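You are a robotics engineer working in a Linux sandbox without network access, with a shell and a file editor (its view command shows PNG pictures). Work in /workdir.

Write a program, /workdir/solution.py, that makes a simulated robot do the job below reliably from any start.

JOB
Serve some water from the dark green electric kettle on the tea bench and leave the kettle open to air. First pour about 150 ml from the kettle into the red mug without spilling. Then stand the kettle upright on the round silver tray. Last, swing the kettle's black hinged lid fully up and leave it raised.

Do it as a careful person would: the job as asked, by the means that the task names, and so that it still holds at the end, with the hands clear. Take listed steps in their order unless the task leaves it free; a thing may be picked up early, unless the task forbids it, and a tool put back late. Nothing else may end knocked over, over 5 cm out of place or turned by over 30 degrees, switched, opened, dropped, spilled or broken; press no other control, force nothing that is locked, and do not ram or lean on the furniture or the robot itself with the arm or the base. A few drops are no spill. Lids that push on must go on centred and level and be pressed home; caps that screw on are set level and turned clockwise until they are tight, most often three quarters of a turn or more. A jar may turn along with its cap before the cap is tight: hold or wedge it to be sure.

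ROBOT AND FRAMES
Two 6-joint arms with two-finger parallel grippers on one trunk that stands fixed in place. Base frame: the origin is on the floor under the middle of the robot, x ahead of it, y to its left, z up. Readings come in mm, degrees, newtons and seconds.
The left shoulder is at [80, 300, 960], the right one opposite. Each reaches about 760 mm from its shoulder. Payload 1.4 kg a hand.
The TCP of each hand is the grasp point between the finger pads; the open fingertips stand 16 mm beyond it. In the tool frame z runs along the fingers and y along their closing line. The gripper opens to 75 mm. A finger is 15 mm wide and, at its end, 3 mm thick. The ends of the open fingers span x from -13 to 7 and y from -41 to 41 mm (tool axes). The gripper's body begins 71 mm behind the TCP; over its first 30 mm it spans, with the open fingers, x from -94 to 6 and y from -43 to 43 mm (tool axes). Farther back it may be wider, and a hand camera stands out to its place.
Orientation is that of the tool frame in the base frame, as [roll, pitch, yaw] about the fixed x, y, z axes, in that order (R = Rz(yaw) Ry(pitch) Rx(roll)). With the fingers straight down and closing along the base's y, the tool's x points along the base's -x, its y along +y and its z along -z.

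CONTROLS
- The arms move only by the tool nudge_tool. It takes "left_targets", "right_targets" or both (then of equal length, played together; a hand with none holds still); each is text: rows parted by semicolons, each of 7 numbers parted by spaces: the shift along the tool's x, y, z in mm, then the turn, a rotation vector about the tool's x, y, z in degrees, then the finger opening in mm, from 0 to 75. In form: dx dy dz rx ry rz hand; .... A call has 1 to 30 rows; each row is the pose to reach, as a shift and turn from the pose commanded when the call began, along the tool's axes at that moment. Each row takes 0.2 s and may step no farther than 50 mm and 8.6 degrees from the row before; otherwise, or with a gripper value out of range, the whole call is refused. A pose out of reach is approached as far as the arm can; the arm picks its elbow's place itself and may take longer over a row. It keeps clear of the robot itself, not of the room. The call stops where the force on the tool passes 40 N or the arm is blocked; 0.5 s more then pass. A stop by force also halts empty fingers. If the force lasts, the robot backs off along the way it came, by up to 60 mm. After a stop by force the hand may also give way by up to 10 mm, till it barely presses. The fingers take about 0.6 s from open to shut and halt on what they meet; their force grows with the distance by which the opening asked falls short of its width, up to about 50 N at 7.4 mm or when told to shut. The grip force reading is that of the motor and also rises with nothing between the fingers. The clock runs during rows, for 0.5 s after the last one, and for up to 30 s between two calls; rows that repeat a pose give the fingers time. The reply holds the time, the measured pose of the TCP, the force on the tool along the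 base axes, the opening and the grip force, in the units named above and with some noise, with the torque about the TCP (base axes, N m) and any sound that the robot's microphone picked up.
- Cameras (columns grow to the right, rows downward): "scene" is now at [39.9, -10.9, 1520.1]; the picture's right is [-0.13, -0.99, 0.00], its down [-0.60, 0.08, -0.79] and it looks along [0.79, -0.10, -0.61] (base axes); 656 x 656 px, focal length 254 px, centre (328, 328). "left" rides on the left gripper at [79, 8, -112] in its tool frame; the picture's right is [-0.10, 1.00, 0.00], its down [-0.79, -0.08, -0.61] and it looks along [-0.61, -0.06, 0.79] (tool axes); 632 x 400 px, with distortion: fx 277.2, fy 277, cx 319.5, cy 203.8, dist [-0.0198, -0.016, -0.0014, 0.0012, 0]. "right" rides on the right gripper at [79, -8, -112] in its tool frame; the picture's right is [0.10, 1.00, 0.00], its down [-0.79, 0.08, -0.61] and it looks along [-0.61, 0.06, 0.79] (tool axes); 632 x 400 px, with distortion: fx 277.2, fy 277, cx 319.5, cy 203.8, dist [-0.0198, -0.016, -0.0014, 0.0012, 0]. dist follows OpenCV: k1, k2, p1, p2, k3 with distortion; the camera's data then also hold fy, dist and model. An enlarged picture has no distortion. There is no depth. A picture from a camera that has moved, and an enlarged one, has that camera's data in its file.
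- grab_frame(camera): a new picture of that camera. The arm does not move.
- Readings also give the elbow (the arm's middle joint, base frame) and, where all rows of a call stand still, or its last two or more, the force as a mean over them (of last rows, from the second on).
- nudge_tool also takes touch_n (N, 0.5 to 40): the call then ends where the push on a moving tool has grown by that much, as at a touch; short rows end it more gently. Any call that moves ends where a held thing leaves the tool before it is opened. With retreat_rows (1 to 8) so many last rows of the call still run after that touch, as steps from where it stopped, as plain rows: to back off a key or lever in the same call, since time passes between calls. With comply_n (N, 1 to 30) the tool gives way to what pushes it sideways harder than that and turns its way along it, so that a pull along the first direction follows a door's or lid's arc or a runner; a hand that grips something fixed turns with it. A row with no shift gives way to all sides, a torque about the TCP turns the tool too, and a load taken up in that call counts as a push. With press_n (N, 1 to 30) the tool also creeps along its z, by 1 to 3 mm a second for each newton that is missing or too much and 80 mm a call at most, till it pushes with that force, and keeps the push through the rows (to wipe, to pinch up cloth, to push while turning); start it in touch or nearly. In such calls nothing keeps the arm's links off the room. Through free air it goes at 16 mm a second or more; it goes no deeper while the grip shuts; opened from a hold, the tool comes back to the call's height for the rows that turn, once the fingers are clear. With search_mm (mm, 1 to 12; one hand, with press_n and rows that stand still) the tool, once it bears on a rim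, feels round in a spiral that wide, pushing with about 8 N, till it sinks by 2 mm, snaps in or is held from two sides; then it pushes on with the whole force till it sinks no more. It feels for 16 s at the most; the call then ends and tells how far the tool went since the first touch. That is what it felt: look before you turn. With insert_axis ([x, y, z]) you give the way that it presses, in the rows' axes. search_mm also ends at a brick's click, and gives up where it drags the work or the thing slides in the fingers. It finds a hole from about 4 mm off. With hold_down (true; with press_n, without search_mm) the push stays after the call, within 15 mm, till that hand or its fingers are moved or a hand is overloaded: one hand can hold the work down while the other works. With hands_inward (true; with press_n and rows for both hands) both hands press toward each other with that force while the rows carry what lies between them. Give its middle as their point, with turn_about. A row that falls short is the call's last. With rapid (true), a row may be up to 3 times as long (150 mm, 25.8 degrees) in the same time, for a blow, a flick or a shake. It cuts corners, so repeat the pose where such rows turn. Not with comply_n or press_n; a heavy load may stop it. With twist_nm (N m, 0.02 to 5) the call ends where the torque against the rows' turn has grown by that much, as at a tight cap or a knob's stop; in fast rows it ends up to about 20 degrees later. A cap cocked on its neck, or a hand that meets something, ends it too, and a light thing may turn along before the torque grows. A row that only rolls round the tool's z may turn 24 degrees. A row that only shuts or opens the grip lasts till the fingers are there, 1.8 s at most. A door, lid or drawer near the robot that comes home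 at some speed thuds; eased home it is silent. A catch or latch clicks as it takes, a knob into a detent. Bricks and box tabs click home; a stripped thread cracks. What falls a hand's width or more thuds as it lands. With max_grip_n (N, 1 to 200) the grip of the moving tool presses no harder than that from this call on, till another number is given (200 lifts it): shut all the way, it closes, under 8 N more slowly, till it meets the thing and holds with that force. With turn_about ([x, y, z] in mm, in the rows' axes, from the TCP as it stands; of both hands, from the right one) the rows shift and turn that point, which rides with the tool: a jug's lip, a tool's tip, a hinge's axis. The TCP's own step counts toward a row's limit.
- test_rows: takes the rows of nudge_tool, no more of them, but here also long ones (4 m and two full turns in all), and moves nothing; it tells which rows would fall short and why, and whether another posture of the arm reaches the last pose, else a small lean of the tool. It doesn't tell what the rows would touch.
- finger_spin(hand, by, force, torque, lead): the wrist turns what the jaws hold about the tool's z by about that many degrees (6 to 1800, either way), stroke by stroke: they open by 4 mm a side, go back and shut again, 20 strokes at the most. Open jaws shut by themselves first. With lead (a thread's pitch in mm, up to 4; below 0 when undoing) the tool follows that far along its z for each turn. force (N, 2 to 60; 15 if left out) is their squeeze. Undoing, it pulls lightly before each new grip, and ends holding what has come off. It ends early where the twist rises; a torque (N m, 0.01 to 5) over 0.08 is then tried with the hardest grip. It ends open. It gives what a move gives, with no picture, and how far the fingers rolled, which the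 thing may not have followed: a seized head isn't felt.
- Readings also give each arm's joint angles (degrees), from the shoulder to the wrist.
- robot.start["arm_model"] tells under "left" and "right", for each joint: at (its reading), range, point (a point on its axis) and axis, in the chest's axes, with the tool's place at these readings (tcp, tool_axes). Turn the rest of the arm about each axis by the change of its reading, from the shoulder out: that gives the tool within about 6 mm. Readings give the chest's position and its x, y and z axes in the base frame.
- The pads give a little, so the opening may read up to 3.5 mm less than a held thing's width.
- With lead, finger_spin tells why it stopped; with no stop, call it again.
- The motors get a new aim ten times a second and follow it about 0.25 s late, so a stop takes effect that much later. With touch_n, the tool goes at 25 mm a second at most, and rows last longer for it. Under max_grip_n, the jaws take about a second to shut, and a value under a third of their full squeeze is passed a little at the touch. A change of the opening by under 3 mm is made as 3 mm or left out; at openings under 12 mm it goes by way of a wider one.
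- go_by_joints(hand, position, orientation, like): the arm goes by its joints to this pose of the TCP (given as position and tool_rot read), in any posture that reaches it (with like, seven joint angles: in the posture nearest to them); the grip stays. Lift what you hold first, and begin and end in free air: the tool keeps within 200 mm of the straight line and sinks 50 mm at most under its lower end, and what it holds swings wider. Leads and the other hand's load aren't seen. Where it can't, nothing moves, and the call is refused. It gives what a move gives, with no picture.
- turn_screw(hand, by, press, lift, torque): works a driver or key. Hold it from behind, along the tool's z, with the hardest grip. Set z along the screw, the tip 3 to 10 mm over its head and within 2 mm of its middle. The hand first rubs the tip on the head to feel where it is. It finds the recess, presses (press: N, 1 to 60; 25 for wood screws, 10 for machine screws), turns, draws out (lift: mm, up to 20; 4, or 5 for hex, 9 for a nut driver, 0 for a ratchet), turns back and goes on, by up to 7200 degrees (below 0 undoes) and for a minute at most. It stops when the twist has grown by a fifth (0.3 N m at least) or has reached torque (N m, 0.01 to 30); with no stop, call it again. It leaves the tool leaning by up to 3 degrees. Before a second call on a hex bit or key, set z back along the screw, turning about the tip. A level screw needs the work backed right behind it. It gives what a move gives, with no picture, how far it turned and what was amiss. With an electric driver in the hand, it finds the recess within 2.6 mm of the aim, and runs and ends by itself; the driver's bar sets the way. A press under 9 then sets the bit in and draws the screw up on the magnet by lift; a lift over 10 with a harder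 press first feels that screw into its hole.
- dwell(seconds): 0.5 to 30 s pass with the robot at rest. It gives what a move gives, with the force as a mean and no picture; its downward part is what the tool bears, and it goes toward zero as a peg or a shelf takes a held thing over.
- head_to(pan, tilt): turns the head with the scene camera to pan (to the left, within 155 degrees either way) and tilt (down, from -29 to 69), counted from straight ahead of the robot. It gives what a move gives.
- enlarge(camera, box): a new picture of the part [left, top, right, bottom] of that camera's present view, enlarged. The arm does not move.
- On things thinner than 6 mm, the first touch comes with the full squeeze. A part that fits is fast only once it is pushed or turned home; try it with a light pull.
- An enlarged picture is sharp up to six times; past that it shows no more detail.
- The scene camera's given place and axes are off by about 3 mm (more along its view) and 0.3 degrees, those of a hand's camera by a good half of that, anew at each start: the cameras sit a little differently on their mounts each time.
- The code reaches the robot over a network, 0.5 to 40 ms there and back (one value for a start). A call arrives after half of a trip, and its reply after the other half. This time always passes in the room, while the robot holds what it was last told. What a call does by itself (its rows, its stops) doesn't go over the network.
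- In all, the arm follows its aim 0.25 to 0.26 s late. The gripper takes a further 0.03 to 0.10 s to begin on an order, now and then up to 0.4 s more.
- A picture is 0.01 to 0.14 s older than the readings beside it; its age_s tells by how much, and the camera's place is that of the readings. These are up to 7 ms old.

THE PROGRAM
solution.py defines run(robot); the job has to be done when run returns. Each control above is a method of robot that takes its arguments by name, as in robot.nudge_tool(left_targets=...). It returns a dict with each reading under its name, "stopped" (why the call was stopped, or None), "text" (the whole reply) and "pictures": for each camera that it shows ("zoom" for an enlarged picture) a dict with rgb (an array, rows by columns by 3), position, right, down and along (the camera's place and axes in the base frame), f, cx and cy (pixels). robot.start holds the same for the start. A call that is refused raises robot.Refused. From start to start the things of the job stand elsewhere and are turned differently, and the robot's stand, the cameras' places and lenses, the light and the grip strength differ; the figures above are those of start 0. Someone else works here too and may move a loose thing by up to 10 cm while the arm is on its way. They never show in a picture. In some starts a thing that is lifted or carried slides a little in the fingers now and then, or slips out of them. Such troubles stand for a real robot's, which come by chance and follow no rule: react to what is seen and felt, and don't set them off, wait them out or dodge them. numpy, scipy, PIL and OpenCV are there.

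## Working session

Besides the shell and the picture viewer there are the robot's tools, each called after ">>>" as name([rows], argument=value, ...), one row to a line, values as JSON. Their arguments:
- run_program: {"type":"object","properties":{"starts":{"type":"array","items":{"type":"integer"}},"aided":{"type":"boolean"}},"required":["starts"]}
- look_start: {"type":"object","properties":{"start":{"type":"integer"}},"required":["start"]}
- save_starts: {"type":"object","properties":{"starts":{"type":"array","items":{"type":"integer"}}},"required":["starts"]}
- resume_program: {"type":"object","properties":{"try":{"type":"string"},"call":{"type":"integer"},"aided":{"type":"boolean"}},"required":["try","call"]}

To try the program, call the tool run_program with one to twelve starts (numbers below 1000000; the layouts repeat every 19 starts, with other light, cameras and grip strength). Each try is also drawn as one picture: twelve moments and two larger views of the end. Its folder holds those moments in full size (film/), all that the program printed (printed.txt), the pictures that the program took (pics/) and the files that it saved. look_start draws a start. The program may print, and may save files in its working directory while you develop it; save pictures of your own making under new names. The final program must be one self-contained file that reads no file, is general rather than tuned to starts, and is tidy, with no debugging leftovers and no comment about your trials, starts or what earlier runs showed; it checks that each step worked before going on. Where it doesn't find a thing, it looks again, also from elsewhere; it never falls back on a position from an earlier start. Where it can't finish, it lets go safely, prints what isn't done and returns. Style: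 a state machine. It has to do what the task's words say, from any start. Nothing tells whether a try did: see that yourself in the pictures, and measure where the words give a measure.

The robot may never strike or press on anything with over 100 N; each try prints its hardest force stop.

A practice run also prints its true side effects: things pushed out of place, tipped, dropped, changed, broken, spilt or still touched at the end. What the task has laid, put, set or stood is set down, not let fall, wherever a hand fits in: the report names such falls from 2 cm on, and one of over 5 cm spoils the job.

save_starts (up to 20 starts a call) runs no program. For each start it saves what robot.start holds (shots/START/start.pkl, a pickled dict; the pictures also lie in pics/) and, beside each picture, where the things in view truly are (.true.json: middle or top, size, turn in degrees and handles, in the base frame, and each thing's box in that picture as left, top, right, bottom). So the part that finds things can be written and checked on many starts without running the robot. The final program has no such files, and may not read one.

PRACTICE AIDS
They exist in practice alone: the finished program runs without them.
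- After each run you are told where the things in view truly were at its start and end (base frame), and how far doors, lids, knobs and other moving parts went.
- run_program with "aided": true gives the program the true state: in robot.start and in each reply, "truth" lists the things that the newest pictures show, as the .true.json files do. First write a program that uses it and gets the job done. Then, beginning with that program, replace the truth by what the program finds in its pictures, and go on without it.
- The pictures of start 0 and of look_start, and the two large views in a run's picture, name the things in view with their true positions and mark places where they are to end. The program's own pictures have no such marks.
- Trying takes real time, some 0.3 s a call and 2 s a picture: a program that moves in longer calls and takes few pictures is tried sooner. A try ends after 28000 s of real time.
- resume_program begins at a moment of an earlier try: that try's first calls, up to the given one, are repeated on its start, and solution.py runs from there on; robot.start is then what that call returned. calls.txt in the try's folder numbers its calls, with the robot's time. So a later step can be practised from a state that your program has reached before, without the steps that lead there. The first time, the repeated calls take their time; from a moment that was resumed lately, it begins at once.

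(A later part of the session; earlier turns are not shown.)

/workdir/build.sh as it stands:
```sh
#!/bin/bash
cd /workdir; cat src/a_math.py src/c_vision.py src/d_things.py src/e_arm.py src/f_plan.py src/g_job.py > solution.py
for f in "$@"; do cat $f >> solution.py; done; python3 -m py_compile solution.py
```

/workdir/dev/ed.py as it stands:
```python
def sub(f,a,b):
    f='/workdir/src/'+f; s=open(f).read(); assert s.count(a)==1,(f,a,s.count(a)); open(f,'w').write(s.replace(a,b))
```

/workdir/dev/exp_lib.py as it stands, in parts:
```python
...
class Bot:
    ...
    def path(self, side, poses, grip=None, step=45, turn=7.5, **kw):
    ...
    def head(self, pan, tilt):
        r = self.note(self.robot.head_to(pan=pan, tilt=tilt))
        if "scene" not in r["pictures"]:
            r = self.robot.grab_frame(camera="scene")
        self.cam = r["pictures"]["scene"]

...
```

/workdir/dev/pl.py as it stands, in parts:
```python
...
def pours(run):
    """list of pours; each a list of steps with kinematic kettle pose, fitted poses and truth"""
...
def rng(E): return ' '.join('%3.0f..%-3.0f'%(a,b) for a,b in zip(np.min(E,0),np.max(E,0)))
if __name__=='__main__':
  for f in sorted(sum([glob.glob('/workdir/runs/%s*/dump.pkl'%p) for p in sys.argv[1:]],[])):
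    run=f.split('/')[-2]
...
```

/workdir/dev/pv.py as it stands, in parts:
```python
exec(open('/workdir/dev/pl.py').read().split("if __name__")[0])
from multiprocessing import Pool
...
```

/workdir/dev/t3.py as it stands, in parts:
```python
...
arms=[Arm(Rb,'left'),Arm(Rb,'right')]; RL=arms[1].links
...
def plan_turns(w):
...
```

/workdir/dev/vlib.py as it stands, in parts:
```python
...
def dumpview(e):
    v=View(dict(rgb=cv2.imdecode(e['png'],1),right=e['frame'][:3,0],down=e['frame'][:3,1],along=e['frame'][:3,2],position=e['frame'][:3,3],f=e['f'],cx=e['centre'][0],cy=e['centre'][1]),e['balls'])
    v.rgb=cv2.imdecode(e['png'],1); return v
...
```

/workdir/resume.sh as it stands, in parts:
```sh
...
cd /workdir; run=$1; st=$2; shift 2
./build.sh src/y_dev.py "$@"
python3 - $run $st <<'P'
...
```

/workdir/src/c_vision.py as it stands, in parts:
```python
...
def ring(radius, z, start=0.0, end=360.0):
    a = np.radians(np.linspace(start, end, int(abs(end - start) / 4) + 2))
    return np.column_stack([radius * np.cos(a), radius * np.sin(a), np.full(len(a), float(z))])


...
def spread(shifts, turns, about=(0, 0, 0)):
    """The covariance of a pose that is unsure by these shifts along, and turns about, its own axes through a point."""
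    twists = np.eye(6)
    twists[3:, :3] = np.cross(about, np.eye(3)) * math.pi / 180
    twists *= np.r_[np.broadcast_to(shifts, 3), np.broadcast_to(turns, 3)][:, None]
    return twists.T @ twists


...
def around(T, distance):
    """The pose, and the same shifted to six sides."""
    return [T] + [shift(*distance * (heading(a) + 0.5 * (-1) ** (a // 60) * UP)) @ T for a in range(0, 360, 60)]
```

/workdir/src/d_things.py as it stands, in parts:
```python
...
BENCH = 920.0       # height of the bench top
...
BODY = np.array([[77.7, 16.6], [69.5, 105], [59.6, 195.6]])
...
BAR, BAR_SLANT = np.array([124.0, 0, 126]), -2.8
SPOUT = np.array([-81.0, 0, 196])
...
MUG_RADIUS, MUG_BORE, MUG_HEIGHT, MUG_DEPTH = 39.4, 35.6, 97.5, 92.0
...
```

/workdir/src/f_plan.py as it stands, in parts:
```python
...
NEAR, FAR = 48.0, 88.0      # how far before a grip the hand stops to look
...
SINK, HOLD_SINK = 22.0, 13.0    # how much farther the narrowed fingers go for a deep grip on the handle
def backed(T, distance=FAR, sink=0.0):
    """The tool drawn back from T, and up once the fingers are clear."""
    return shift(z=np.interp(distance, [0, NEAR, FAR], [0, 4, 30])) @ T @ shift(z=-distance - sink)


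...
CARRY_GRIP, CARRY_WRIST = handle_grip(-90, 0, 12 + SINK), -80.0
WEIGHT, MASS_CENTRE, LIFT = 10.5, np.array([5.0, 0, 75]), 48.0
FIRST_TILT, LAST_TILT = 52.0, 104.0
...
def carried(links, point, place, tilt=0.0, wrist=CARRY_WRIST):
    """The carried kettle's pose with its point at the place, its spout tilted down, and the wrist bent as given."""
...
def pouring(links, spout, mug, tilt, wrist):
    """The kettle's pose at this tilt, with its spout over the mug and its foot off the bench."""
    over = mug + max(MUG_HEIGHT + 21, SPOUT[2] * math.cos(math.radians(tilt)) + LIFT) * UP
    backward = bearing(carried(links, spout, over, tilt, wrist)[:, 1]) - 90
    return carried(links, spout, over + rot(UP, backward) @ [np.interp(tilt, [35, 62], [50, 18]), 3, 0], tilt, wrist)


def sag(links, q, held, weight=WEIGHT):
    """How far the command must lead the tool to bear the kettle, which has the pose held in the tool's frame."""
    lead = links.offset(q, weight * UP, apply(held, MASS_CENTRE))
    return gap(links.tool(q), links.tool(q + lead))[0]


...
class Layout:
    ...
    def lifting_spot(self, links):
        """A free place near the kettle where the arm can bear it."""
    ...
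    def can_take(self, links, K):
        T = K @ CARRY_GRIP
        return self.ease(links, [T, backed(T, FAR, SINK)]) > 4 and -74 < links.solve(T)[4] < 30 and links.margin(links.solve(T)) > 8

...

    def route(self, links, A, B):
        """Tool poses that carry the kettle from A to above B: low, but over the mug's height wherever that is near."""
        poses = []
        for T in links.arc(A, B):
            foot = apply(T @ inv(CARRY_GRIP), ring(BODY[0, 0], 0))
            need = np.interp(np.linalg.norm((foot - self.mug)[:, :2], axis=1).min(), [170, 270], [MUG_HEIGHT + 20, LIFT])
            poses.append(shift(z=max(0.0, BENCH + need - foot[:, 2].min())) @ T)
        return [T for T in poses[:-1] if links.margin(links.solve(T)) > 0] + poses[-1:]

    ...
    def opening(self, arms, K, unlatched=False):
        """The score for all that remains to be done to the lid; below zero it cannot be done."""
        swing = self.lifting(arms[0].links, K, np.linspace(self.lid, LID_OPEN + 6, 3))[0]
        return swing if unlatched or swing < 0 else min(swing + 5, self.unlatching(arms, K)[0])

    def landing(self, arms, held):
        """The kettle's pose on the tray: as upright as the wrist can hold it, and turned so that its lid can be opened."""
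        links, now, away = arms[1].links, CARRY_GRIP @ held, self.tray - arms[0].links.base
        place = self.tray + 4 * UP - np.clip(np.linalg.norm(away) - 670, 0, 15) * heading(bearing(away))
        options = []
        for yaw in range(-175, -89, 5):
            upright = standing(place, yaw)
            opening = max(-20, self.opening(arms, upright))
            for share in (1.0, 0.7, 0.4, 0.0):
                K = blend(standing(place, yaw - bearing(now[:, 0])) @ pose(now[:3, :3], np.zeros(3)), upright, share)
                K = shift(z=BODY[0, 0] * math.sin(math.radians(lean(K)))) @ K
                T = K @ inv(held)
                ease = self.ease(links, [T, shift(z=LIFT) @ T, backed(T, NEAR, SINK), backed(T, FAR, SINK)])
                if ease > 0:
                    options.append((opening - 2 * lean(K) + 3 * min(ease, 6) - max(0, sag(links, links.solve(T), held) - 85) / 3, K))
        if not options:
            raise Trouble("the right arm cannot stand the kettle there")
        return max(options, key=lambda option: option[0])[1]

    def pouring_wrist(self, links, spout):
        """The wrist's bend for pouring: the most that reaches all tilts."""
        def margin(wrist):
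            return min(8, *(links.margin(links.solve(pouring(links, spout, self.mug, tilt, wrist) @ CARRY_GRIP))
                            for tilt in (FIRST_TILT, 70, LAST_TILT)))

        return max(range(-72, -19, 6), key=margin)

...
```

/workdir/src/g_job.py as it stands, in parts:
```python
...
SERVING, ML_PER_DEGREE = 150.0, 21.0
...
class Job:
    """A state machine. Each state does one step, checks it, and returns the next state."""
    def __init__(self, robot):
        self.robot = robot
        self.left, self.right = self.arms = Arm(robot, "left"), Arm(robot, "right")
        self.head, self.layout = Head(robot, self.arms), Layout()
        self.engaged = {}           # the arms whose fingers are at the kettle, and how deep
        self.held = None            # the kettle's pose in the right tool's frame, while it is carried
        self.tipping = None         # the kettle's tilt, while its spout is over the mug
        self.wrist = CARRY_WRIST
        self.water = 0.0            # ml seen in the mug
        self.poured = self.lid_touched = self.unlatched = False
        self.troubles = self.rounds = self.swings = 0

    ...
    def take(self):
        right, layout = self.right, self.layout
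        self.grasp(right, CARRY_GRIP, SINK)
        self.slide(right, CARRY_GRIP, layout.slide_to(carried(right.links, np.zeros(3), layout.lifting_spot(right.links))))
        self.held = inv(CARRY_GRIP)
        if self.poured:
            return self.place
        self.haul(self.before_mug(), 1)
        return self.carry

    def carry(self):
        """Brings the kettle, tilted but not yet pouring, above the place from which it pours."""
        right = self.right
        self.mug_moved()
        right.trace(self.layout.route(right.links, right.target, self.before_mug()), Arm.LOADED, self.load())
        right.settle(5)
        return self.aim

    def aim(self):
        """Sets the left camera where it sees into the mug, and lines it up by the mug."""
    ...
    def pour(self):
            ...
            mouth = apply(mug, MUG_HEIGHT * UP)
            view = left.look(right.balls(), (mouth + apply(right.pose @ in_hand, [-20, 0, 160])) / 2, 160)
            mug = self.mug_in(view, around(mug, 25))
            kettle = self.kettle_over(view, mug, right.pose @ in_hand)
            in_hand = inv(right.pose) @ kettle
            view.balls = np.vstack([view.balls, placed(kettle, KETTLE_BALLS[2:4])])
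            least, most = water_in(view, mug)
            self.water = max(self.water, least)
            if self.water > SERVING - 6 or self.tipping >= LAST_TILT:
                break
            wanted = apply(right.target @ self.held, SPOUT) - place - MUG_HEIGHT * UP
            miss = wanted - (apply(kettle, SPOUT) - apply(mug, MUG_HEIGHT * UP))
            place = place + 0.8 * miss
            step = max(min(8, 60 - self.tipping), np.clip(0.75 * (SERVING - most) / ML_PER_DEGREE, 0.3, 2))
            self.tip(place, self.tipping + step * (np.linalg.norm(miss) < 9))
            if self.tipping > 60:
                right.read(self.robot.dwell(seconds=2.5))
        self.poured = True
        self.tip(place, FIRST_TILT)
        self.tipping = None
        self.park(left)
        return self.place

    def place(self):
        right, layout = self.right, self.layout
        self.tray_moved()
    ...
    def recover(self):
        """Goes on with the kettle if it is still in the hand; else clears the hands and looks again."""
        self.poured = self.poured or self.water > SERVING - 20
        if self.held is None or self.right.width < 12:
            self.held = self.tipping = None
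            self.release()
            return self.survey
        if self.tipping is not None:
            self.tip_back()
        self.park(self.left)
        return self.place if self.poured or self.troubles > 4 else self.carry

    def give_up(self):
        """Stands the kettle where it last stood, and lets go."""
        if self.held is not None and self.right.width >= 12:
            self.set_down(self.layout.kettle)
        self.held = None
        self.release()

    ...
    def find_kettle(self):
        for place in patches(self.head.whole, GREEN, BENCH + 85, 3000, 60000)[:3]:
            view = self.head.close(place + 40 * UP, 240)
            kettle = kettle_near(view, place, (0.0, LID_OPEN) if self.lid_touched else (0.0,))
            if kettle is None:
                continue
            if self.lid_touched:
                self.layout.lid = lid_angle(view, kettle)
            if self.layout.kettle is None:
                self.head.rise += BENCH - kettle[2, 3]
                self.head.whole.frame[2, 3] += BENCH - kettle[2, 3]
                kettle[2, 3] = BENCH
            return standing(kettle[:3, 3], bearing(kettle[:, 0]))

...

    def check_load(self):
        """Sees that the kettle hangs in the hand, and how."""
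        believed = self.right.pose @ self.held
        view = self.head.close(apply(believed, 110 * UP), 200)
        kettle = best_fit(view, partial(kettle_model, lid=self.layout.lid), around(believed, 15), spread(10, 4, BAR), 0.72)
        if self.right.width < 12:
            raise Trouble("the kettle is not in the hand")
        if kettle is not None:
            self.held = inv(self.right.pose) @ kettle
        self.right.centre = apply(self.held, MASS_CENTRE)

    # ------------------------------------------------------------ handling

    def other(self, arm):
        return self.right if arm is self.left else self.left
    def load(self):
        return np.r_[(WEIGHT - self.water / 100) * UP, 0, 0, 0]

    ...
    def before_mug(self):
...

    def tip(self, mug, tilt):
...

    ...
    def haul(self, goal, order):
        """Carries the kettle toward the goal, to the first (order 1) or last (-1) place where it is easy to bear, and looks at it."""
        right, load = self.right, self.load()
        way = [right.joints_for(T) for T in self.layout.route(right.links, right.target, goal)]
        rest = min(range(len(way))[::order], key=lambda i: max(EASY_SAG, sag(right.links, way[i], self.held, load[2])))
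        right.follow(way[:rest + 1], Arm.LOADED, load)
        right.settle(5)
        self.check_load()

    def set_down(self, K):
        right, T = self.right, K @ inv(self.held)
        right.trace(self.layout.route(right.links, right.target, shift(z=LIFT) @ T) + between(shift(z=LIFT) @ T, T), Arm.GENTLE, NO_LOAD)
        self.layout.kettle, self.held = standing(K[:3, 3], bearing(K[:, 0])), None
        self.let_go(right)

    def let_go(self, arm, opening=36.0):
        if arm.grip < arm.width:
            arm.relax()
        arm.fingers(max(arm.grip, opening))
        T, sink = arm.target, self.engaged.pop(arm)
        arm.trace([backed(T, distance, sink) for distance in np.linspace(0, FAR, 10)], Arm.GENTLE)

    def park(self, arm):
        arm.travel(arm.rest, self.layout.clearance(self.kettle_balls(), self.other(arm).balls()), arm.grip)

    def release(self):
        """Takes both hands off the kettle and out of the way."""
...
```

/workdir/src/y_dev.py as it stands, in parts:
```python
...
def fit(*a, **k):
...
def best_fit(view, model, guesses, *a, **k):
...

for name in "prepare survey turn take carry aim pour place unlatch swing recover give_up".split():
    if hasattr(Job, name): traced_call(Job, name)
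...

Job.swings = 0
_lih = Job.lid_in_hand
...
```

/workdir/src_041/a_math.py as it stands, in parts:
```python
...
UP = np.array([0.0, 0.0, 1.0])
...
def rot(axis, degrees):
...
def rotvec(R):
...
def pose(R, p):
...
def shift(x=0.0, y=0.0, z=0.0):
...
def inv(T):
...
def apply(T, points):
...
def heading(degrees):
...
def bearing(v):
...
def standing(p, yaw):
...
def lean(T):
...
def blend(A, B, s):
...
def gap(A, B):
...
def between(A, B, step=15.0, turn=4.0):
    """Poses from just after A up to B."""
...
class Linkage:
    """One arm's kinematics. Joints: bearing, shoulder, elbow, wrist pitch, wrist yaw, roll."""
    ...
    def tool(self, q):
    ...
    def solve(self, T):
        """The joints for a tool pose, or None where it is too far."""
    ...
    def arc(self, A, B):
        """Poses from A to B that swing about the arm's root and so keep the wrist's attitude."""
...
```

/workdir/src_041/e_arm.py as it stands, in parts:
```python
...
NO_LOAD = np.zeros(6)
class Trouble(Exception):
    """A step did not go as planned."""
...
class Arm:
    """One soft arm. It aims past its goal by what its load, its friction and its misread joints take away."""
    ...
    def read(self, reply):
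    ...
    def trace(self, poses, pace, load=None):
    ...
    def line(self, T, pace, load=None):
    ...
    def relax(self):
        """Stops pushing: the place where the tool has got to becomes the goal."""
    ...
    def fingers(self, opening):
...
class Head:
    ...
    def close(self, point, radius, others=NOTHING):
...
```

```bash
cd /workdir; cat > dev/sk.py <<'EOF'
exec(open('/workdir/dev/pl.py').read().split("if __name__")[0])
np.set_printoptions(precision=0)
def fmt(v): return '(%3.0f %3.0f %3.0f)'%tuple(v)
for f in sorted(sum([glob.glob('/workdir/runs/%s*/dump.pkl'%p) for p in sys.argv[1:]],[])):
    run=f.split('/')[-2]; D=pickle.load(open(f,'rb')); C=list(map(pickle.loads,pickle.load(open(f.replace('dump','ckpt'),'rb'))))
    out=[]
    for d in D:
        if d['who']=='check_load' and d['K'] is not None:
            c=[c for c in C if c['call']<d['call']][-1]; held=c['job']['held']; held=inv(CARRY_GRIP) if held is None else held
            P=d['guesses'][0]@inv(held); H=inv(P)@d['K']
            out.append((d['call'],'chk'+fmt(rotvec((CARRY_GRIP@H)[:3,:3]))+' l%.0f'%lean(d['K'])))
    for steps in pours(run):
        for s in steps[:1]+steps[-1:]:
            out.append((s['d']['call'],'p'+fmt(rotvec((CARRY_GRIP@inv(s['P'])@s['K'])[:3,:3]))))
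    print(run[:12].ljust(12),' '.join(t for _,t in sorted(out)))
EOF
python3 dev/sk.py 035 036 041 042 044
```

```text
035_start0   chk( -1   4   3) l13 p( -2   2   3) p( -3   2   5) chk( -1   1   2) l12
035_start3   
035_start7   chk(  1   2   4) l12 p(  1   0   4) p(  1   1   4) chk(  0  -1   4) l13
036_start12  chk( -1   3   6) l10 p( -3   1   7) p( -4   2   9) chk( -1   1   5) l9
036_start18  chk( -1   3   3) l17 p( -2   1   4) p( -3   2   6) chk( -2   1   3) l15
036_start3   chk(-22  -0 -16) l53 p(-21  -3 -17) p(-21  -2 -16) p(-21  -2 -17) p(-21  -2 -15) p(-20  -2 -16) p(-20  -1 -15) p(-19  -1 -13) p(-19  -1 -12) chk(-20  -3 -16) l24
036_start4   chk( -3   2   1) l7 p( -5   1   3) p( -6   2   5) chk( -9  -0  -5) l12
036_start9   chk( -9   1  -3) l15 p(-11  -0  -3) p(-11   1  -1) chk(-11  -1  -8) l15
041_start100 chk( -9  -1  -8) l12 p(-11   0  -9) p(-11   1  -7) chk(-12  -0 -11) l21
041_start104 chk( -0  -0   7) l12 p( -1   2   6) p( -1   3   6) chk( -1   1   5) l6
041_start107 chk( -1   0   6) l12 p( -2   2   7) p( -3   2   8) chk( -1   1   5) l17
041_start96  chk(  1  -0   4) l9 p(  0   1   4) p( -1   2   5) chk(  1   0   3) l12
041_start97  chk( -0   1   1) l19 p( -1   3   0) p( -2   3   0) chk( -2   1   1) l12
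041_start98  chk( -3   2   4) l50 p( -3   2   4) p( -4   3   4) chk( -7   2  -1) l33
042_start114 chk( -1   0   5) l15 p( -2   1   6) p( -3   2   7) p( -5   1   2) p( -5   2   3) chk( -9   0  -7) l17
042_start118 chk( -3  -0   3) l11 p( -4   1   3) p( -6   2   1) chk( -5   0   0) l15
042_start120 chk( -0  -0   5) l11 p( -5   1   3) p( -6   2   4) chk( -8   0  -5) l15
042_start121 chk( -1   1   3) l16 p( -2   3   4) p( -3   3   4) chk( -1   2   3) l14
042_start122 chk( -0   0   6) l6 p( -2   2   7) p( -2   2   8) chk( -1   1   5) l4
042_start124 chk( -0  -0   8) l10 p( -2   2   9) p( -2   2  10) chk( -1   1   7) l12
044_start125 chk( -1  -0   7) l8 p( -2   1   8) p( -3   2   9) chk( -2   0   6) l12
044_start127 chk(  0   0   5) l6 p( -1   1   6) p( -2   2   7) chk( -3   1   1) l10
044_start128 chk(-22  -8 -31) l24 chk(-32 -11 -35) l37 chk(  0  -0   2) l2 chk(-21  -5 -23) l30 chk(  0   0   4) l2 p( -1   2   4) p( -2   2   4) chk( -3  -0   1) l9
044_start129 chk(  1   0   5) l9 p( -1   2   6) p( -1   2   7) chk( -0   1   4) l9
044_start130 chk(  0   0   3) l9 p( -1   2   2) p( -4   2   0) chk( -3   0  -0) l15
044_start133 chk( -0   0   7) l13 p( -5   1   4) p( -7   2   3) chk( -6   1   1) l12
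```

```bash
cd /workdir; cat > /tmp/w.py <<'EOF'
exec(open('/workdir/dev/vlib.py').read())
run='044_start128'
D=pickle.load(open('runs/%s/dump.pkl'%run,'rb')); C=list(map(pickle.loads,pickle.load(open('runs/%s/ckpt.pkl'%run,'rb'))))
def swung(a,b): return inv(CARRY_GRIP)@shift(*BAR)@pose(rot([1,0,0],a)@rot(UP,b),np.zeros(3))@shift(*-BAR)
cases=[]
for d in D:
    if d['who']=='check_load':
        c=[c for c in C if c['call']<d['call']][-1]; held=c['job']['held']; held=inv(CARRY_GRIP) if held is None else held
        cases.append((d,d['guesses'][0]@inv(held)))
    if d['who']=='mug_in' and d['call'] in (38,52,66,82,96,180):
        c=[c for c in C if c['call']==d['call']][0]['right']
        cases.append((d,Linkage('right').tool(c['angles']-c['bias'])))
for d,P in cases:
    v=dumpview(d); H=CARRY_GRIP@inv(P)@d['K']
    print(d['call'],d['who'],'true',Rotation.from_matrix(H[:3,:3]).as_euler('XZY',degrees=True),'bar',apply(H,BAR)-BAR)
    for name,G,S in [('grid',[(a,b) for a in range(-45,16,15) for b in range(-45,16,15)],spread(8,8,BAR)),('grid10',[(a,b) for a in range(-40,11,10) for b in range(-50,11,10)],spread(8,5,BAR)),('line',[(0.8*b+e,b) for b in range(-48,25,8) for e in (-6,6)],spread(8,5,BAR))]:
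        t=time.time(); R=[fit(v,kettle_model,P@swung(a,b),S) for a,b in G]; ev,sh,T=max(R,key=lambda r:r[0])
        print('   ',name,len(G),'%.1fs ev %.0f share %.2f'%(time.time()-t,ev,sh),apply(T,BAR)-apply(d['K'],BAR),rotvec((inv(d['K'])@T)[:3,:3]),'hits',sum(gap(r[2],T)[1]<3 for r in R))
EOF
python3 /tmp/w.py
```

```text
25 check_load true [-22.6 -31.6  -1.7] bar [0.7 3.6 2.8]
    grid 25 1.9s ev 173 share 0.91 [ 3.   3.  -5.5] [0.3 1.4 0. ] hits 4
    grid10 42 3.2s ev 173 share 0.92 [ 3.1  3.1 -5.8] [ 0.2  1.5 -0. ] hits 8
    line 20 1.5s ev 173 share 0.92 [ 2.7  3.  -5.4] [ 0.3  1.4 -0.1] hits 4
38 mug_in true [-37.6 -38.3   2.1] bar [14.5  3.6  4.4]
    grid 25 1.6s ev 111 share 0.85 [ 6.8 -3.3 -5. ] [ 1.2 -1.  -0.9] hits 2
    grid10 42 2.8s ev 111 share 0.86 [ 6.6 -3.7 -5.3] [ 1.2 -1.  -0.9] hits 5
    line 20 1.3s ev 111 share 0.85 [ 6.6 -3.6 -5.3] [ 1.3 -0.9 -0.9] hits 5
52 mug_in true [-37.8 -38.3   2.2] bar [14.8  3.5  4.9]
    grid 25 1.7s ev 101 share 0.83 [ 5.7 -4.8 -4.1] [-0.7 -2.1 -1.1] hits 2
    grid10 42 2.9s ev 101 share 0.83 [ 4.5  2.4 -1.9] [ 0.5 -1.  -1.2] hits 4
    line 20 1.3s ev 104 share 0.83 [ 2.8 -3.6 -5.7] [ 0.7 -0.8 -1. ] hits 5
66 mug_in true [-38.2 -38.3   2.4] bar [14.2  3.6  5. ]
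    grid 25 1.6s ev 107 share 0.83 [ 5.2 -5.4 -4.8] [-0.6 -2.  -0.6] hits 2
    grid10 42 2.7s ev 108 share 0.83 [ 2.5 -3.7 -6.5] [ 0.8 -0.7 -0.8] hits 6
    line 20 1.2s ev 107 share 0.84 [ 5.3 -5.5 -4.8] [-0.5 -2.  -0.6] hits 5
82 mug_in true [-36.8 -33.6   3.2] bar [14.7  4.8  3. ]
    grid 25 1.5s ev 112 share 0.87 [ 2.8  1.7 -0.8] [ 0.3 -1.1 -1.4] hits 2
    grid10 42 2.7s ev 113 share 0.87 [ 3.1  1.9 -0.4] [ 0.1 -1.2 -1.4] hits 6
    line 20 1.2s ev 115 share 0.87 [ 0.7 -4.8 -5.2] [ 0.7 -0.8 -1.2] hits 5
96 mug_in true [-36.8 -33.5   3.3] bar [15.1  4.9  2.3]
    grid 25 1.5s ev 108 share 0.86 [ 3.4  1.5 -2.7] [ 0.2 -0.9 -1. ] hits 3
    grid10 42 2.7s ev 108 share 0.87 [ 3.3  1.8 -2.7] [ 0.3 -0.8 -1. ] hits 5
    line 20 1.2s ev 109 share 0.86 [ 3.2  1.7 -2.8] [ 0.3 -0.7 -1. ] hits 5
103 check_load true [-32.9 -36.2  -0.4] bar [ 7.7  1.2 11. ]
    grid 25 2.0s ev 147 share 0.91 [ 4.   0.5 -2. ] [-1.3 -0.5  0.4] hits 4
    grid10 42 3.2s ev 147 share 0.91 [ 4.   0.5 -2.1] [-1.2 -0.4  0.4] hits 8
    line 20 1.6s ev 147 share 0.91 [ 4.   0.5 -2.1] [-1.3 -0.4  0.4] hits 6
166 check_load true [ 0.1  2.2 -0.1] bar [-3.7  1.1  3.9]
    grid 25 2.1s ev 195 share 0.92 [ 4.1  2.2 -4.2] [0.1 0.7 0.4] hits 6
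    grid10 42 3.5s ev 196 share 0.90 [ 4.   2.3 -4. ] [0.1 0.7 0.4] hits 11
    line 20 1.7s ev 195 share 0.91 [ 4.   2.2 -4.1] [0.1 0.7 0.4] hits 6
180 mug_in true [-21.5 -22.9   0.3] bar [-0.7 10.3  4.6]
    grid 25 1.7s ev 114 share 0.85 [ 0.7 -6.4 -9.8] [ 0.7 -0.4 -0. ] hits 4
    grid10 42 2.9s ev 116 share 0.85 [ 0.9 -5.4 -9.2] [ 0.6 -0.5 -0. ] hits 8
    line 20 1.3s ev 115 share 0.84 [ 0.7 -6.  -9.6] [ 0.7 -0.4 -0. ] hits 3
186 check_load true [-20.9 -23.7  -0.8] bar [-5.2  9.5  0.2]
    grid 25 2.1s ev 169 share 0.85 [ 1.   1.9 -2.5] [0.8 1.6 0.4] hits 6
    grid10 42 3.4s ev 173 share 0.87 [ 2.9  0.2 -7.2] [1.6 2.5 0.6] hits 13
    line 20 1.7s ev 171 share 0.86 [ 3.   0.  -7.3] [1.7 2.6 0.6] hits 7
217 check_load true [0.3 4.2 0.1] bar [-3.1  2.1  4.7]
    grid 25 2.0s ev 193 share 0.91 [ 3.3  2.2 -3. ] [0.4 0.8 0.1] hits 5
    grid10 42 3.6s ev 196 share 0.89 [ 3.6  2.  -2.9] [0.4 0.7 0.3] hits 10
    line 20 1.7s ev 196 share 0.89 [ 3.7  2.  -3. ] [0.5 0.7 0.3] hits 6
297 check_load true [-3.   0.7 -0.1] bar [-2.6  7.9  7.2]
    grid 25 2.1s ev 197 share 0.85 [ 2.5  2.8 -3.5] [0.6 0.9 0.2] hits 10
    grid10 42 3.7s ev 196 share 0.86 [ 2.7  2.8 -3.6] [0.6 0.9 0.2] hits 14
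    line 20 1.9s ev 197 share 0.86 [ 2.6  2.8 -3.6] [0.6 0.9 0.2] hits 7
```

```bash
cd /workdir; cp -r src src_044; cat > /tmp/e.py <<'EOF'
import sys; sys.path.insert(0,'dev')
from ed import sub
# planning
sub('f_plan.py','''def sag(links, q, held, weight=WEIGHT):
''','''def swung(roll, yaw):
    """The kettle's pose in the tool's frame when it has swung round in the fingers."""
    return inv(CARRY_GRIP) @ pose(rot([1, 0, 0], roll) @ rot(UP, yaw), BAR) @ shift(*-BAR)


def settling(K, held):
    """The poses of the kettle and of the tool once it has turned upright from K, where it leans on the edge of its foot."""
    upright = standing(K[:3, 3] - BODY[0, 0] * math.sin(math.radians(lean(K))) * UP, bearing(K[:, 0]))
    return upright, shift(*apply(upright, BAR) - apply(K, BAR)) @ K @ inv(held)


def sag(links, q, held, weight=WEIGHT):
''')
sub('f_plan.py','''    def route(self, links, A, B):
        """Tool poses that carry the kettle from A to above B: low, but over the mug's height wherever that is near."""
        poses = []
        for T in links.arc(A, B):
            foot = apply(T @ inv(CARRY_GRIP), ring(BODY[0, 0], 0))
            need = np.interp(np.linalg.norm((foot - self.mug)[:, :2], axis=1).min(), [170, 270], [MUG_HEIGHT + 20, LIFT])
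            poses.append(shift(z=max(0.0, BENCH + need - foot[:, 2].min())) @ T)
''','''    def route(self, links, A, B, held):
        """Tool poses that carry the kettle from A to above B: low, but well over the mug's height wherever that is near."""
        poses = []
        for T in links.arc(A, B):
            foot = apply(T @ held, ring(BODY[0, 0], 0))
            distance = np.linalg.norm((foot - self.mug)[:, :2], axis=1).min()
            for spare in (50, 40, 30, 20):
                raised = shift(z=max(0.0, BENCH + np.interp(distance, [150, 270], [MUG_HEIGHT + spare, LIFT]) - foot[:, 2].min())) @ T
                if links.margin(links.solve(raised)) > 5:
                    break
            poses.append(raised)
''')
s=open('src/f_plan.py').read()
a=s.index('    def landing(self, arms, held):'); b=s.index('    def pouring_wrist(')
s=s[:a]+'''    def touchdown(self, links, held, place, scores):
        """The best pose in which to set the kettle down at the place: as upright as the wrist can hold it, at a yaw that scores."""
        now, options = CARRY_GRIP @ held, []
        for (yaw, score), share in itertools.product(scores.items(), (1.0, 0.7, 0.4, 0.0)):
            K = blend(standing(place, yaw - bearing(now[:, 0])) @ pose(now[:3, :3], np.zeros(3)), standing(place, yaw), share)
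            K = shift(z=BODY[0, 0] * math.sin(math.radians(lean(K)))) @ K
            T, end = K @ inv(held), settling(K, held)[1]
            ease = self.ease(links, [shift(z=LIFT) @ T, T, end, backed(end, NEAR, SINK), backed(end, FAR, SINK)])
            if ease > 0:
                options.append((score - 2 * lean(K) + 3 * min(ease, 6) - max(0, sag(links, links.solve(T), held) - 85) / 3, K))
        if not options:
            raise Trouble("the right arm cannot stand the kettle there")
        return max(options, key=lambda option: option[0])[1]

    def landing(self, arms, held):
        """The pose in which to set the kettle down on the tray, turned so that its lid can be opened."""
        away = self.tray - arms[0].links.base
        place = self.tray + 4 * UP - np.clip(np.linalg.norm(away) - 670, 0, 15) * heading(bearing(away))
        scores = {yaw: max(-20, self.opening(arms, standing(place, yaw))) for yaw in range(-175, -89, 5)}
        return self.touchdown(arms[1].links, held, place, scores)

    def putting_back(self, links, held):
        """The pose in which to set the kettle down where it last stood, turned so that it can be taken again."""
        place = self.kettle[:3, 3]
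        return self.touchdown(links, held, place, {yaw: 15 * self.can_take(links, standing(place, yaw)) for yaw in range(-175, -79, 5)})

'''+s[b:]
open('src/f_plan.py','w').write(s)
# job
sub('g_job.py','self.troubles = self.rounds = self.swings = 0','self.troubles = self.rounds = self.regrips = self.swings = 0')
sub('g_job.py','''        self.haul(self.before_mug(), 1)
        return self.carry
''','''        self.haul(self.before_mug(), 1)
        return self.put_back if self.askew(self.held) else self.carry

    def put_back(self):
        """Stands the kettle where it last stood, to take it anew."""
        right, layout = self.right, self.layout
        self.regrips += 1
        self.haul(shift(z=LIFT) @ layout.putting_back(right.links, self.held) @ inv(self.held), -1)
        self.set_down(layout.putting_back(right.links, self.held))
        self.park(right)
        return self.survey
''')
sub('g_job.py','self.layout.route(right.links, right.target, self.before_mug())','self.layout.route(right.links, right.target, self.before_mug(), self.held)')
sub('g_job.py','self.layout.route(right.links, right.target, goal)]','self.layout.route(right.links, right.target, goal, self.held)]')
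sub('g_job.py','''            if self.water > SERVING - 6 or self.tipping >= LAST_TILT:
                break
''','''            self.poured = self.water > SERVING - 6 or self.tipping >= LAST_TILT
            if self.poured or self.askew(in_hand):
                break
''')
sub('g_job.py','''        self.poured = True
        self.tip(place, FIRST_TILT)
        self.tipping = None
        self.park(left)
        return self.place
''','''        self.tip(place, FIRST_TILT)
        self.tipping = None
        if self.askew(in_hand):
            self.held = in_hand
        self.park(left)
        return self.place if self.poured else self.put_back
''')
sub('g_job.py','''        return self.place if self.poured or self.troubles > 4 else self.carry
''','''        return self.place if self.poured else self.put_back if self.troubles % 2 == 0 else self.carry
''')
sub('g_job.py','self.set_down(self.layout.kettle)','self.set_down(self.layout.putting_back(self.right.links, self.held))')
sub('g_job.py','''        if kettle is None:
            raise Trouble("the kettle is not seen over the mug")
''','''        if kettle is None:
            kettle = self.swung_kettle(view)
        if kettle is None:
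            raise Trouble("the kettle is not seen over the mug")
''')
sub('g_job.py','''        believed = self.right.pose @ self.held
        view = self.head.close(apply(believed, 110 * UP), 200)
        kettle = best_fit(view, partial(kettle_model, lid=self.layout.lid), around(believed, 15), spread(10, 4, BAR), 0.72)
        if self.right.width < 12:
            raise Trouble("the kettle is not in the hand")
        if kettle is not None:
''','''        if self.right.width < 12:
            raise Trouble("the kettle is not in the hand")
        believed = self.right.pose @ self.held
        view = self.head.close(apply(believed, 110 * UP), 210)
        kettle = best_fit(view, partial(kettle_model, lid=self.layout.lid), around(believed, 15), spread(10, 4, BAR), 0.72)
        if kettle is None:
            kettle = self.swung_kettle(view)
        if kettle is not None:
''')
sub('g_job.py','''    def check_load(self):
''','''    def swung_kettle(self, view):
        """The pose of a carried kettle that has swung round in the fingers, or None."""
        guesses = [self.right.pose @ swung(roll, yaw) for roll, yaw in itertools.product(range(-48, 25, 12), repeat=2)]
        return best_fit(view, partial(kettle_model, lid=self.layout.lid), guesses, spread(10, 6, BAR), 0.72)

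    def askew(self, held):
        """Whether the kettle hangs too crooked to pour from."""
        return gap(held, inv(CARRY_GRIP))[1] > 18 + 3 * self.regrips

    def check_load(self):
''')
s=open('src/g_job.py').read()
a=s.index('    def set_down(self, K):'); b=s.index('    def park(')
s=s[:a]+'''    def set_down(self, K):
        """Lowers the kettle to the pose K, lets it turn upright in an eased grip, and lets go."""
        right, T = self.right, K @ inv(self.held)
        above = self.layout.route(right.links, right.target, shift(z=LIFT) @ T, self.held)
        right.trace(above + between(above[-1], T), Arm.GENTLE, NO_LOAD)
        (self.layout.kettle, T), self.held = settling(K, self.held), None
        right.fingers(right.width + 2)
        right.line(T, Arm.CREEP)
        self.let_go(right)

    def let_go(self, arm, opening=36.0):
        arm.relax()
        arm.fingers(max(arm.grip, opening))
        T, sink = arm.target, self.engaged.pop(arm)
        arm.trace([backed(T, distance, sink) for distance in np.linspace(0, FAR, 10)], Arm.GENTLE)

'''+s[b:]
open('src/g_job.py','w').write(s)
sub('y_dev.py','"prepare survey turn take carry','"prepare survey turn take put_back carry')
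sub('y_dev.py','Job.swings = 0','Job.swings = Job.regrips = 0')
EOF
python3 /tmp/e.py; cat dev/t3.py | head -60; cat /tmp/a.py
```

```text
__name__='x'
exec(open('/workdir/dev/t1.py').read())
class Rb: start=pickle.load(open('shots/0/start.pkl','rb'))
arms=[Arm(Rb,'left'),Arm(Rb,'right')]; RL=arms[1].links
def layout(s):
    K,m,tr,e=truth(s); w=Layout(); w.kettle,w.mug,w.tray,w.edge=K,m,tr,(heading(0),e); return w
def desc(G): return '(%d,%d)'%(round(wrap(bearing(G[:,2])-180)),round(-math.degrees(math.asin(G[2,2]))))
def plan_turns(w):
    o=''
    for i in range(4):
        if w.can_take(RL,w.kettle): break
        arm,G,path=w.turning(arms); w.kettle=path[-1]
        o+=' %s%s->%s %d'%(arm.side[0],desc(G),w.kettle[:2,3].round(),bearing(w.kettle[:,0]))
    else: o+=' FAIL'
    spot=w.lifting_spot(RL); K=carried(RL,np.zeros(3),spot); path=w.slide_to(K)
    return o+' | take wr %d spot %s sag %d ease %d'%(RL.solve(w.kettle@CARRY_GRIP)[4],spot[:2].round(),sag(RL,RL.solve(K@CARRY_GRIP),inv(CARRY_GRIP)),w.ease(RL,[T@CARRY_GRIP for T in path]))
if len(sys.argv)>1 and sys.argv[1]=='a':
  for s in range(19):
    w=layout(s); t=time.time(); o=plan_turns(w)+' %.1fs || '%(time.time()-t)
    for wr in (-84,-76):
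        K=carried(RL,np.zeros(3),w.tray+4*UP,wrist=wr); q=RL.solve(K@CARRY_GRIP); sc,h,k=w.opening(arms,K)
        o+=' [%d m%d s%d: %d %s %d]'%(wr,RL.margin(q),sag(RL,q,inv(CARRY_GRIP)),sc,desc(h),-math.degrees(math.asin(k[2,2])))
    print(s,o)
import sys; sys.argv=['x']
exec(open('/workdir/dev/t3.py').read())
for s in range(19):
    w=layout(s); o=plan_turns(w); t=time.time(); K=w.landing(arms,inv(CARRY_GRIP)); t=time.time()-t
    sc,h,k=w.unlatching(arms,K); s2,k2=w.lifting(arms[0].links,K,(3,45,88))
    print(s,o,'|| yaw %d lean %.1f sag %d %.1fs unl %d %s %d swing %d %d'%(bearing(K[:,0]),lean(K),sag(RL,RL.solve(K@CARRY_GRIP),inv(CARRY_GRIP)),t,sc,desc(h),-math.degrees(math.asin(k[2,2])),s2,-math.degrees(math.asin(k2[2,2]))))
```

```bash
cd /workdir; python3 - <<'EOF'
import sys; sys.path.insert(0,'dev')
from ed import sub
sub('g_job.py','self.put_back if self.troubles % 2 == 0 else self.carry','self.put_back')
EOF
cat > /tmp/a2.py <<'EOF'
import sys; sys.argv=['x']
exec(open('/workdir/dev/t3.py').read())
for s in range(19):
    w=layout(s); plan_turns(w); spot=w.lifting_spot(RL); w.kettle=carried(RL,np.zeros(3),spot); H=inv(CARRY_GRIP)
    wr=w.pouring_wrist(RL,SPOUT); B=pouring(RL,SPOUT,w.mug,FIRST_TILT,wr)@CARRY_GRIP
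    R=w.route(RL,w.kettle@CARRY_GRIP,B,H); Q=[RL.solve(T) for T in R]
    foot=lambda T:apply(T@H,ring(BODY[0,0],0))
    o='%2d route m%2d maxsag %3d endsag %2d clr %3d'%(s,min(map(RL.margin,Q)),max(sag(RL,q,H) for q in Q),sag(RL,Q[-1],H),foot(R[-1])[:,2].min()-BENCH)
    K=w.landing(arms,H); R=w.route(RL,B,shift(z=LIFT)@K@CARRY_GRIP,H); Q=[RL.solve(T) for T in R]
    o+=' | back m%2d maxsag %3d minsag %2d clr %3d yaw %d'%(min(map(RL.margin,Q)),max(sag(RL,q,H,9) for q in Q),min(sag(RL,q,H,9) for q in Q),foot(R[-1])[:,2].min()-BENCH,bearing(K[:,0]))
    for a in (-20,-37):
        h=swung(a,a)
        for f in (lambda:w.putting_back(RL,h),lambda:w.landing(arms,h)):
            try: K=f(); o+=' [y%d l%d s%d t%d]'%(bearing(K[:,0]),lean(K),sag(RL,RL.solve(K@inv(h)),h),w.can_take(RL,settling(K,h)[0]))
            except Trouble as e: o+=' [FAIL]'
    print(o)
EOF
python3 /tmp/a2.py
```

```text
 0 route m 8 maxsag  80 endsag 44 clr 117 | back m16 maxsag  80 minsag 39 clr 147 yaw -125 [y-110 l12 s126 t1] [y-135 l12 s103 t0] [y-110 l36 s143 t1] [y-150 l36 s105 t0]
 1 route m 8 maxsag  78 endsag 38 clr 117 | back m16 maxsag  81 minsag 34 clr 114 yaw -119 [y-100 l12 s122 t1] [y-130 l12 s105 t0] [y-100 l36 s139 t1] [y-145 l36 s106 t0]
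 2 route m 8 maxsag  86 endsag 52 clr 117 | back m22 maxsag  82 minsag 46 clr 147 yaw -125 [y-110 l12 s128 t1] [y-135 l12 s105 t0] [y-110 l36 s147 t1] [y-150 l36 s107 t0]
 3 route m 7 maxsag  95 endsag 78 clr 117 | back m24 maxsag  89 minsag 67 clr 147 yaw -119 [y-105 l12 s139 t1] [y-135 l12 s106 t0] [FAIL] [y-145 l36 s116 t0]
 4 route m 8 maxsag  77 endsag 40 clr 117 | back m16 maxsag  81 minsag 36 clr 147 yaw -119 [y-100 l12 s121 t1] [y-130 l12 s105 t0] [y-100 l36 s138 t1] [y-145 l36 s106 t0]
 5 route m 8 maxsag  75 endsag 36 clr 117 | back m16 maxsag  82 minsag 32 clr 133 yaw -115 [y-100 l12 s120 t1] [y-125 l12 s105 t0] [y-100 l36 s137 t1] [y-140 l36 s106 t0]
 6 route m 8 maxsag  79 endsag 34 clr 117 | back m16 maxsag  83 minsag 30 clr 131 yaw -110 [y-90 l12 s128 t1] [y-120 l12 s106 t0] [y-90 l36 s143 t1] [y-135 l36 s108 t0]
 7 route m 8 maxsag  86 endsag 42 clr 117 | back m16 maxsag  89 minsag 37 clr 135 yaw -125 [y-110 l12 s128 t1] [y-140 l12 s107 t0] [y-110 l36 s147 t1] [y-150 l36 s116 t0]
 8 route m 8 maxsag  75 endsag 33 clr 117 | back m16 maxsag  82 minsag 30 clr 147 yaw -115 [y-100 l12 s121 t1] [y-125 l12 s105 t0] [y-100 l36 s138 t1] [y-140 l36 s106 t0]
 9 route m 8 maxsag  85 endsag 35 clr 117 | back m16 maxsag  79 minsag 32 clr 142 yaw -105 [y-110 l12 s109 t0] [y-115 l12 s102 t0] [y-119 l36 s118 t0] [y-124 l36 s111 t0]
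10 route m 8 maxsag  77 endsag 39 clr 117 | back m16 maxsag  85 minsag 34 clr 134 yaw -125 [y-105 l12 s124 t1] [y-135 l12 s110 t0] [y-80 l36 s134 t1] [y-150 l36 s111 t0]
11 route m 8 maxsag  75 endsag 37 clr 117 | back m16 maxsag  78 minsag 33 clr 104 yaw -125 [y-100 l12 s124 t1] [y-135 l12 s101 t0] [y-80 l36 s133 t1] [y-145 l36 s111 t0]
12 route m 8 maxsag  81 endsag 52 clr 117 | back m22 maxsag  82 minsag 46 clr 110 yaw -130 [y-110 l12 s127 t1] [y-140 l12 s106 t0] [y-85 l36 s139 t1] [y-155 l36 s108 t0]
13 route m 8 maxsag  74 endsag 36 clr 117 | back m16 maxsag  80 minsag 32 clr 142 yaw -110 [y-100 l19 s124 t1] [y-120 l12 s104 t0] [y-124 l36 s107 t0] [y-129 l36 s111 t0]
14 route m 8 maxsag  74 endsag 28 clr 117 | back m16 maxsag  75 minsag 25 clr 147 yaw -110 [y-95 l12 s117 t0] [y-115 l12 s107 t0] [y-95 l36 s135 t1] [y-124 l36 s113 t0]
15 route m 8 maxsag  77 endsag 35 clr 117 | back m16 maxsag  81 minsag 31 clr 146 yaw -119 [y-100 l12 s122 t1] [y-130 l12 s105 t0] [y-100 l36 s139 t1] [y-145 l36 s106 t0]
16 route m 8 maxsag  78 endsag 37 clr 117 | back m16 maxsag  81 minsag 33 clr 124 yaw -119 [y-100 l12 s122 t1] [y-130 l12 s105 t0] [y-100 l36 s139 t1] [y-145 l36 s106 t0]
17 route m 8 maxsag  74 endsag 33 clr 117 | back m16 maxsag  79 minsag 29 clr 147 yaw -115 [y-95 l12 s119 t1] [y-125 l12 s102 t0] [y-95 l36 s136 t1] [y-135 l36 s112 t0]
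18 route m 8 maxsag  94 endsag 40 clr 117 | back m16 maxsag  86 minsag 35 clr  80 yaw -119 [y-105 l12 s139 t1] [y-130 l12 s112 t0] [FAIL] [y-145 l36 s113 t0]
```

```bash
cd /workdir; cat > /tmp/a3.py <<'EOF'
import sys; sys.argv=['x']
exec(open('/workdir/dev/t3.py').read())
for s in (3,18,9):
    w=layout(s); plan_turns(w); spot=w.lifting_spot(RL); w.kettle=carried(RL,np.zeros(3),spot); held=swung(-37,-37); now=CARRY_GRIP@held; place=spot
    print(s,spot,bearing(w.kettle[:,0]),w.tray,w.edge[1])
    for yaw in range(-165,-79,15):
        K=standing(place, yaw - bearing(now[:, 0])) @ pose(now[:3, :3], np.zeros(3)); K = shift(z=BODY[0, 0] * math.sin(math.radians(lean(K)))) @ K
        T,end=K@inv(held),settling(K,held)[1]
        print('  ',yaw,[(round(RL.margin(RL.solve(P))),round(w.ease(RL,[P]))) for P in [shift(z=LIFT) @ T, T, end, backed(end, NEAR, SINK), backed(end, FAR, SINK)]],RL.solve(T),T[:3,3],end[:3,3])
EOF
python3 /tmp/a3.py
```

```text
3 [534.  215.5 920. ] -113.63258020512063 [611.  -8. 920.] 450.0
   -165 [(-99, -99), (-99, -99), (-99, -99), (-99, -99), (-99, -99)] None [ 501.4  109.4 1112.3] [ 438.7  159.8 1046. ]
   -150 [(-99, -99), (-99, -99), (-99, -99), (-99, -99), (-99, -99)] None [ 530.   104.5 1112.3] [ 456.4  137.  1046. ]
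   -135 [(-99, -99), (9, 9), (13, 13), (6, 6), (1, 1)] [ 53.1  57.1  34.5  -1.7 -67.   -2.8] [ 558.9  107.3 1112.3] [ 479.3  119.6 1046. ]
   -120 [(-99, -99), (20, 20), (33, 13), (26, 16), (22, 22)] [ 49.2  51.3  45.4  -6.7 -48.1  -2.8] [ 586.   117.4 1112.3] [ 506.   108.7 1046. ]
   -105 [(-99, -99), (19, 19), (54, 13), (48, 16), (46, 33)] [ 45.1  51.6  44.7  -6.4 -29.   -2.8] [ 609.6  134.2 1112.3] [ 534.6  105.1 1046. ]
   -90 [(-99, -99), (6, 6), (55, 13), (48, 16), (51, 33)] [ 41.3  58.7  31.5  -0.2 -10.2  -2.8] [ 628.1  156.6 1112.3] [ 563.1  109.  1046. ]
18 [533.8 216.6 920. ] -113.56795293726667 [597. -14. 920.] 450.0
   -165 [(-99, -99), (-99, -99), (-99, -99), (-99, -99), (-99, -99)] None [ 501.2  110.5 1112.3] [ 438.5  160.9 1046. ]
   -150 [(-99, -99), (-99, -99), (-99, -99), (-99, -99), (-99, -99)] None [ 529.8  105.7 1112.3] [ 456.2  138.2 1046. ]
   -135 [(-99, -99), (8, 8), (13, 13), (6, 6), (1, 1)] [ 53.1  57.6  33.7  -1.2 -67.1  -2.8] [ 558.7  108.4 1112.3] [ 479.1  120.7 1046. ]
   -120 [(-99, -99), (19, 19), (33, 13), (26, 16), (22, 22)] [ 49.3  51.6  44.9  -6.4 -48.2  -2.8] [ 585.8  118.5 1112.3] [ 505.8  109.9 1046. ]
   -105 [(-99, -99), (18, 18), (54, 13), (48, 16), (46, 33)] [ 45.2  51.9  44.2  -6.2 -29.1  -2.8] [ 609.4  135.3 1112.3] [ 534.4  106.2 1046. ]
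   -90 [(-99, -99), (5, 5), (55, 13), (48, 16), (51, 33)] [ 41.4  59.1  30.7   0.2 -10.3  -2.8] [ 627.9  157.7 1112.3] [ 562.9  110.2 1046. ]
9 [441.4 221.  920. ] -106.4750741333552 [438. -21. 920.] 350.0
   -165 [(-99, -99), (-99, -99), (-99, -99), (-99, -99), (-99, -99)] None [ 408.8  114.9 1112.3] [ 346.1  165.3 1046. ]
   -150 [(-99, -99), (-99, -99), (-99, -99), (-99, -99), (-99, -99)] None [ 437.4  110.  1112.3] [ 363.8  142.6 1046. ]
   -135 [(12, 12), (12, 12), (4, 4), (-99, -99), (-99, -99)] [ 61.7  40.3  64.6 -14.9 -75.6  -2.8] [ 466.3  112.8 1112.3] [ 386.7  125.1 1046. ]
   -120 [(31, 31), (31, 31), (23, 13), (15, 15), (10, 10)] [ 57.7  35.6  72.3 -17.9 -56.6  -2.8] [ 493.4  122.9 1112.3] [ 413.4  114.2 1046. ]
   -105 [(37, 37), (48, 42), (45, 11), (38, 16), (33, 33)] [ 53.2  34.4  74.2 -18.7 -37.1  -2.8] [ 517.   139.7 1112.3] [ 442.   110.6 1046. ]
   -90 [(33, 33), (45, 39), (48, -5), (44, 7), (47, 33)] [ 48.7  36.6  70.8 -17.3 -17.7  -2.8] [ 535.5  162.1 1112.3] [ 470.5  114.5 1046. ]
```

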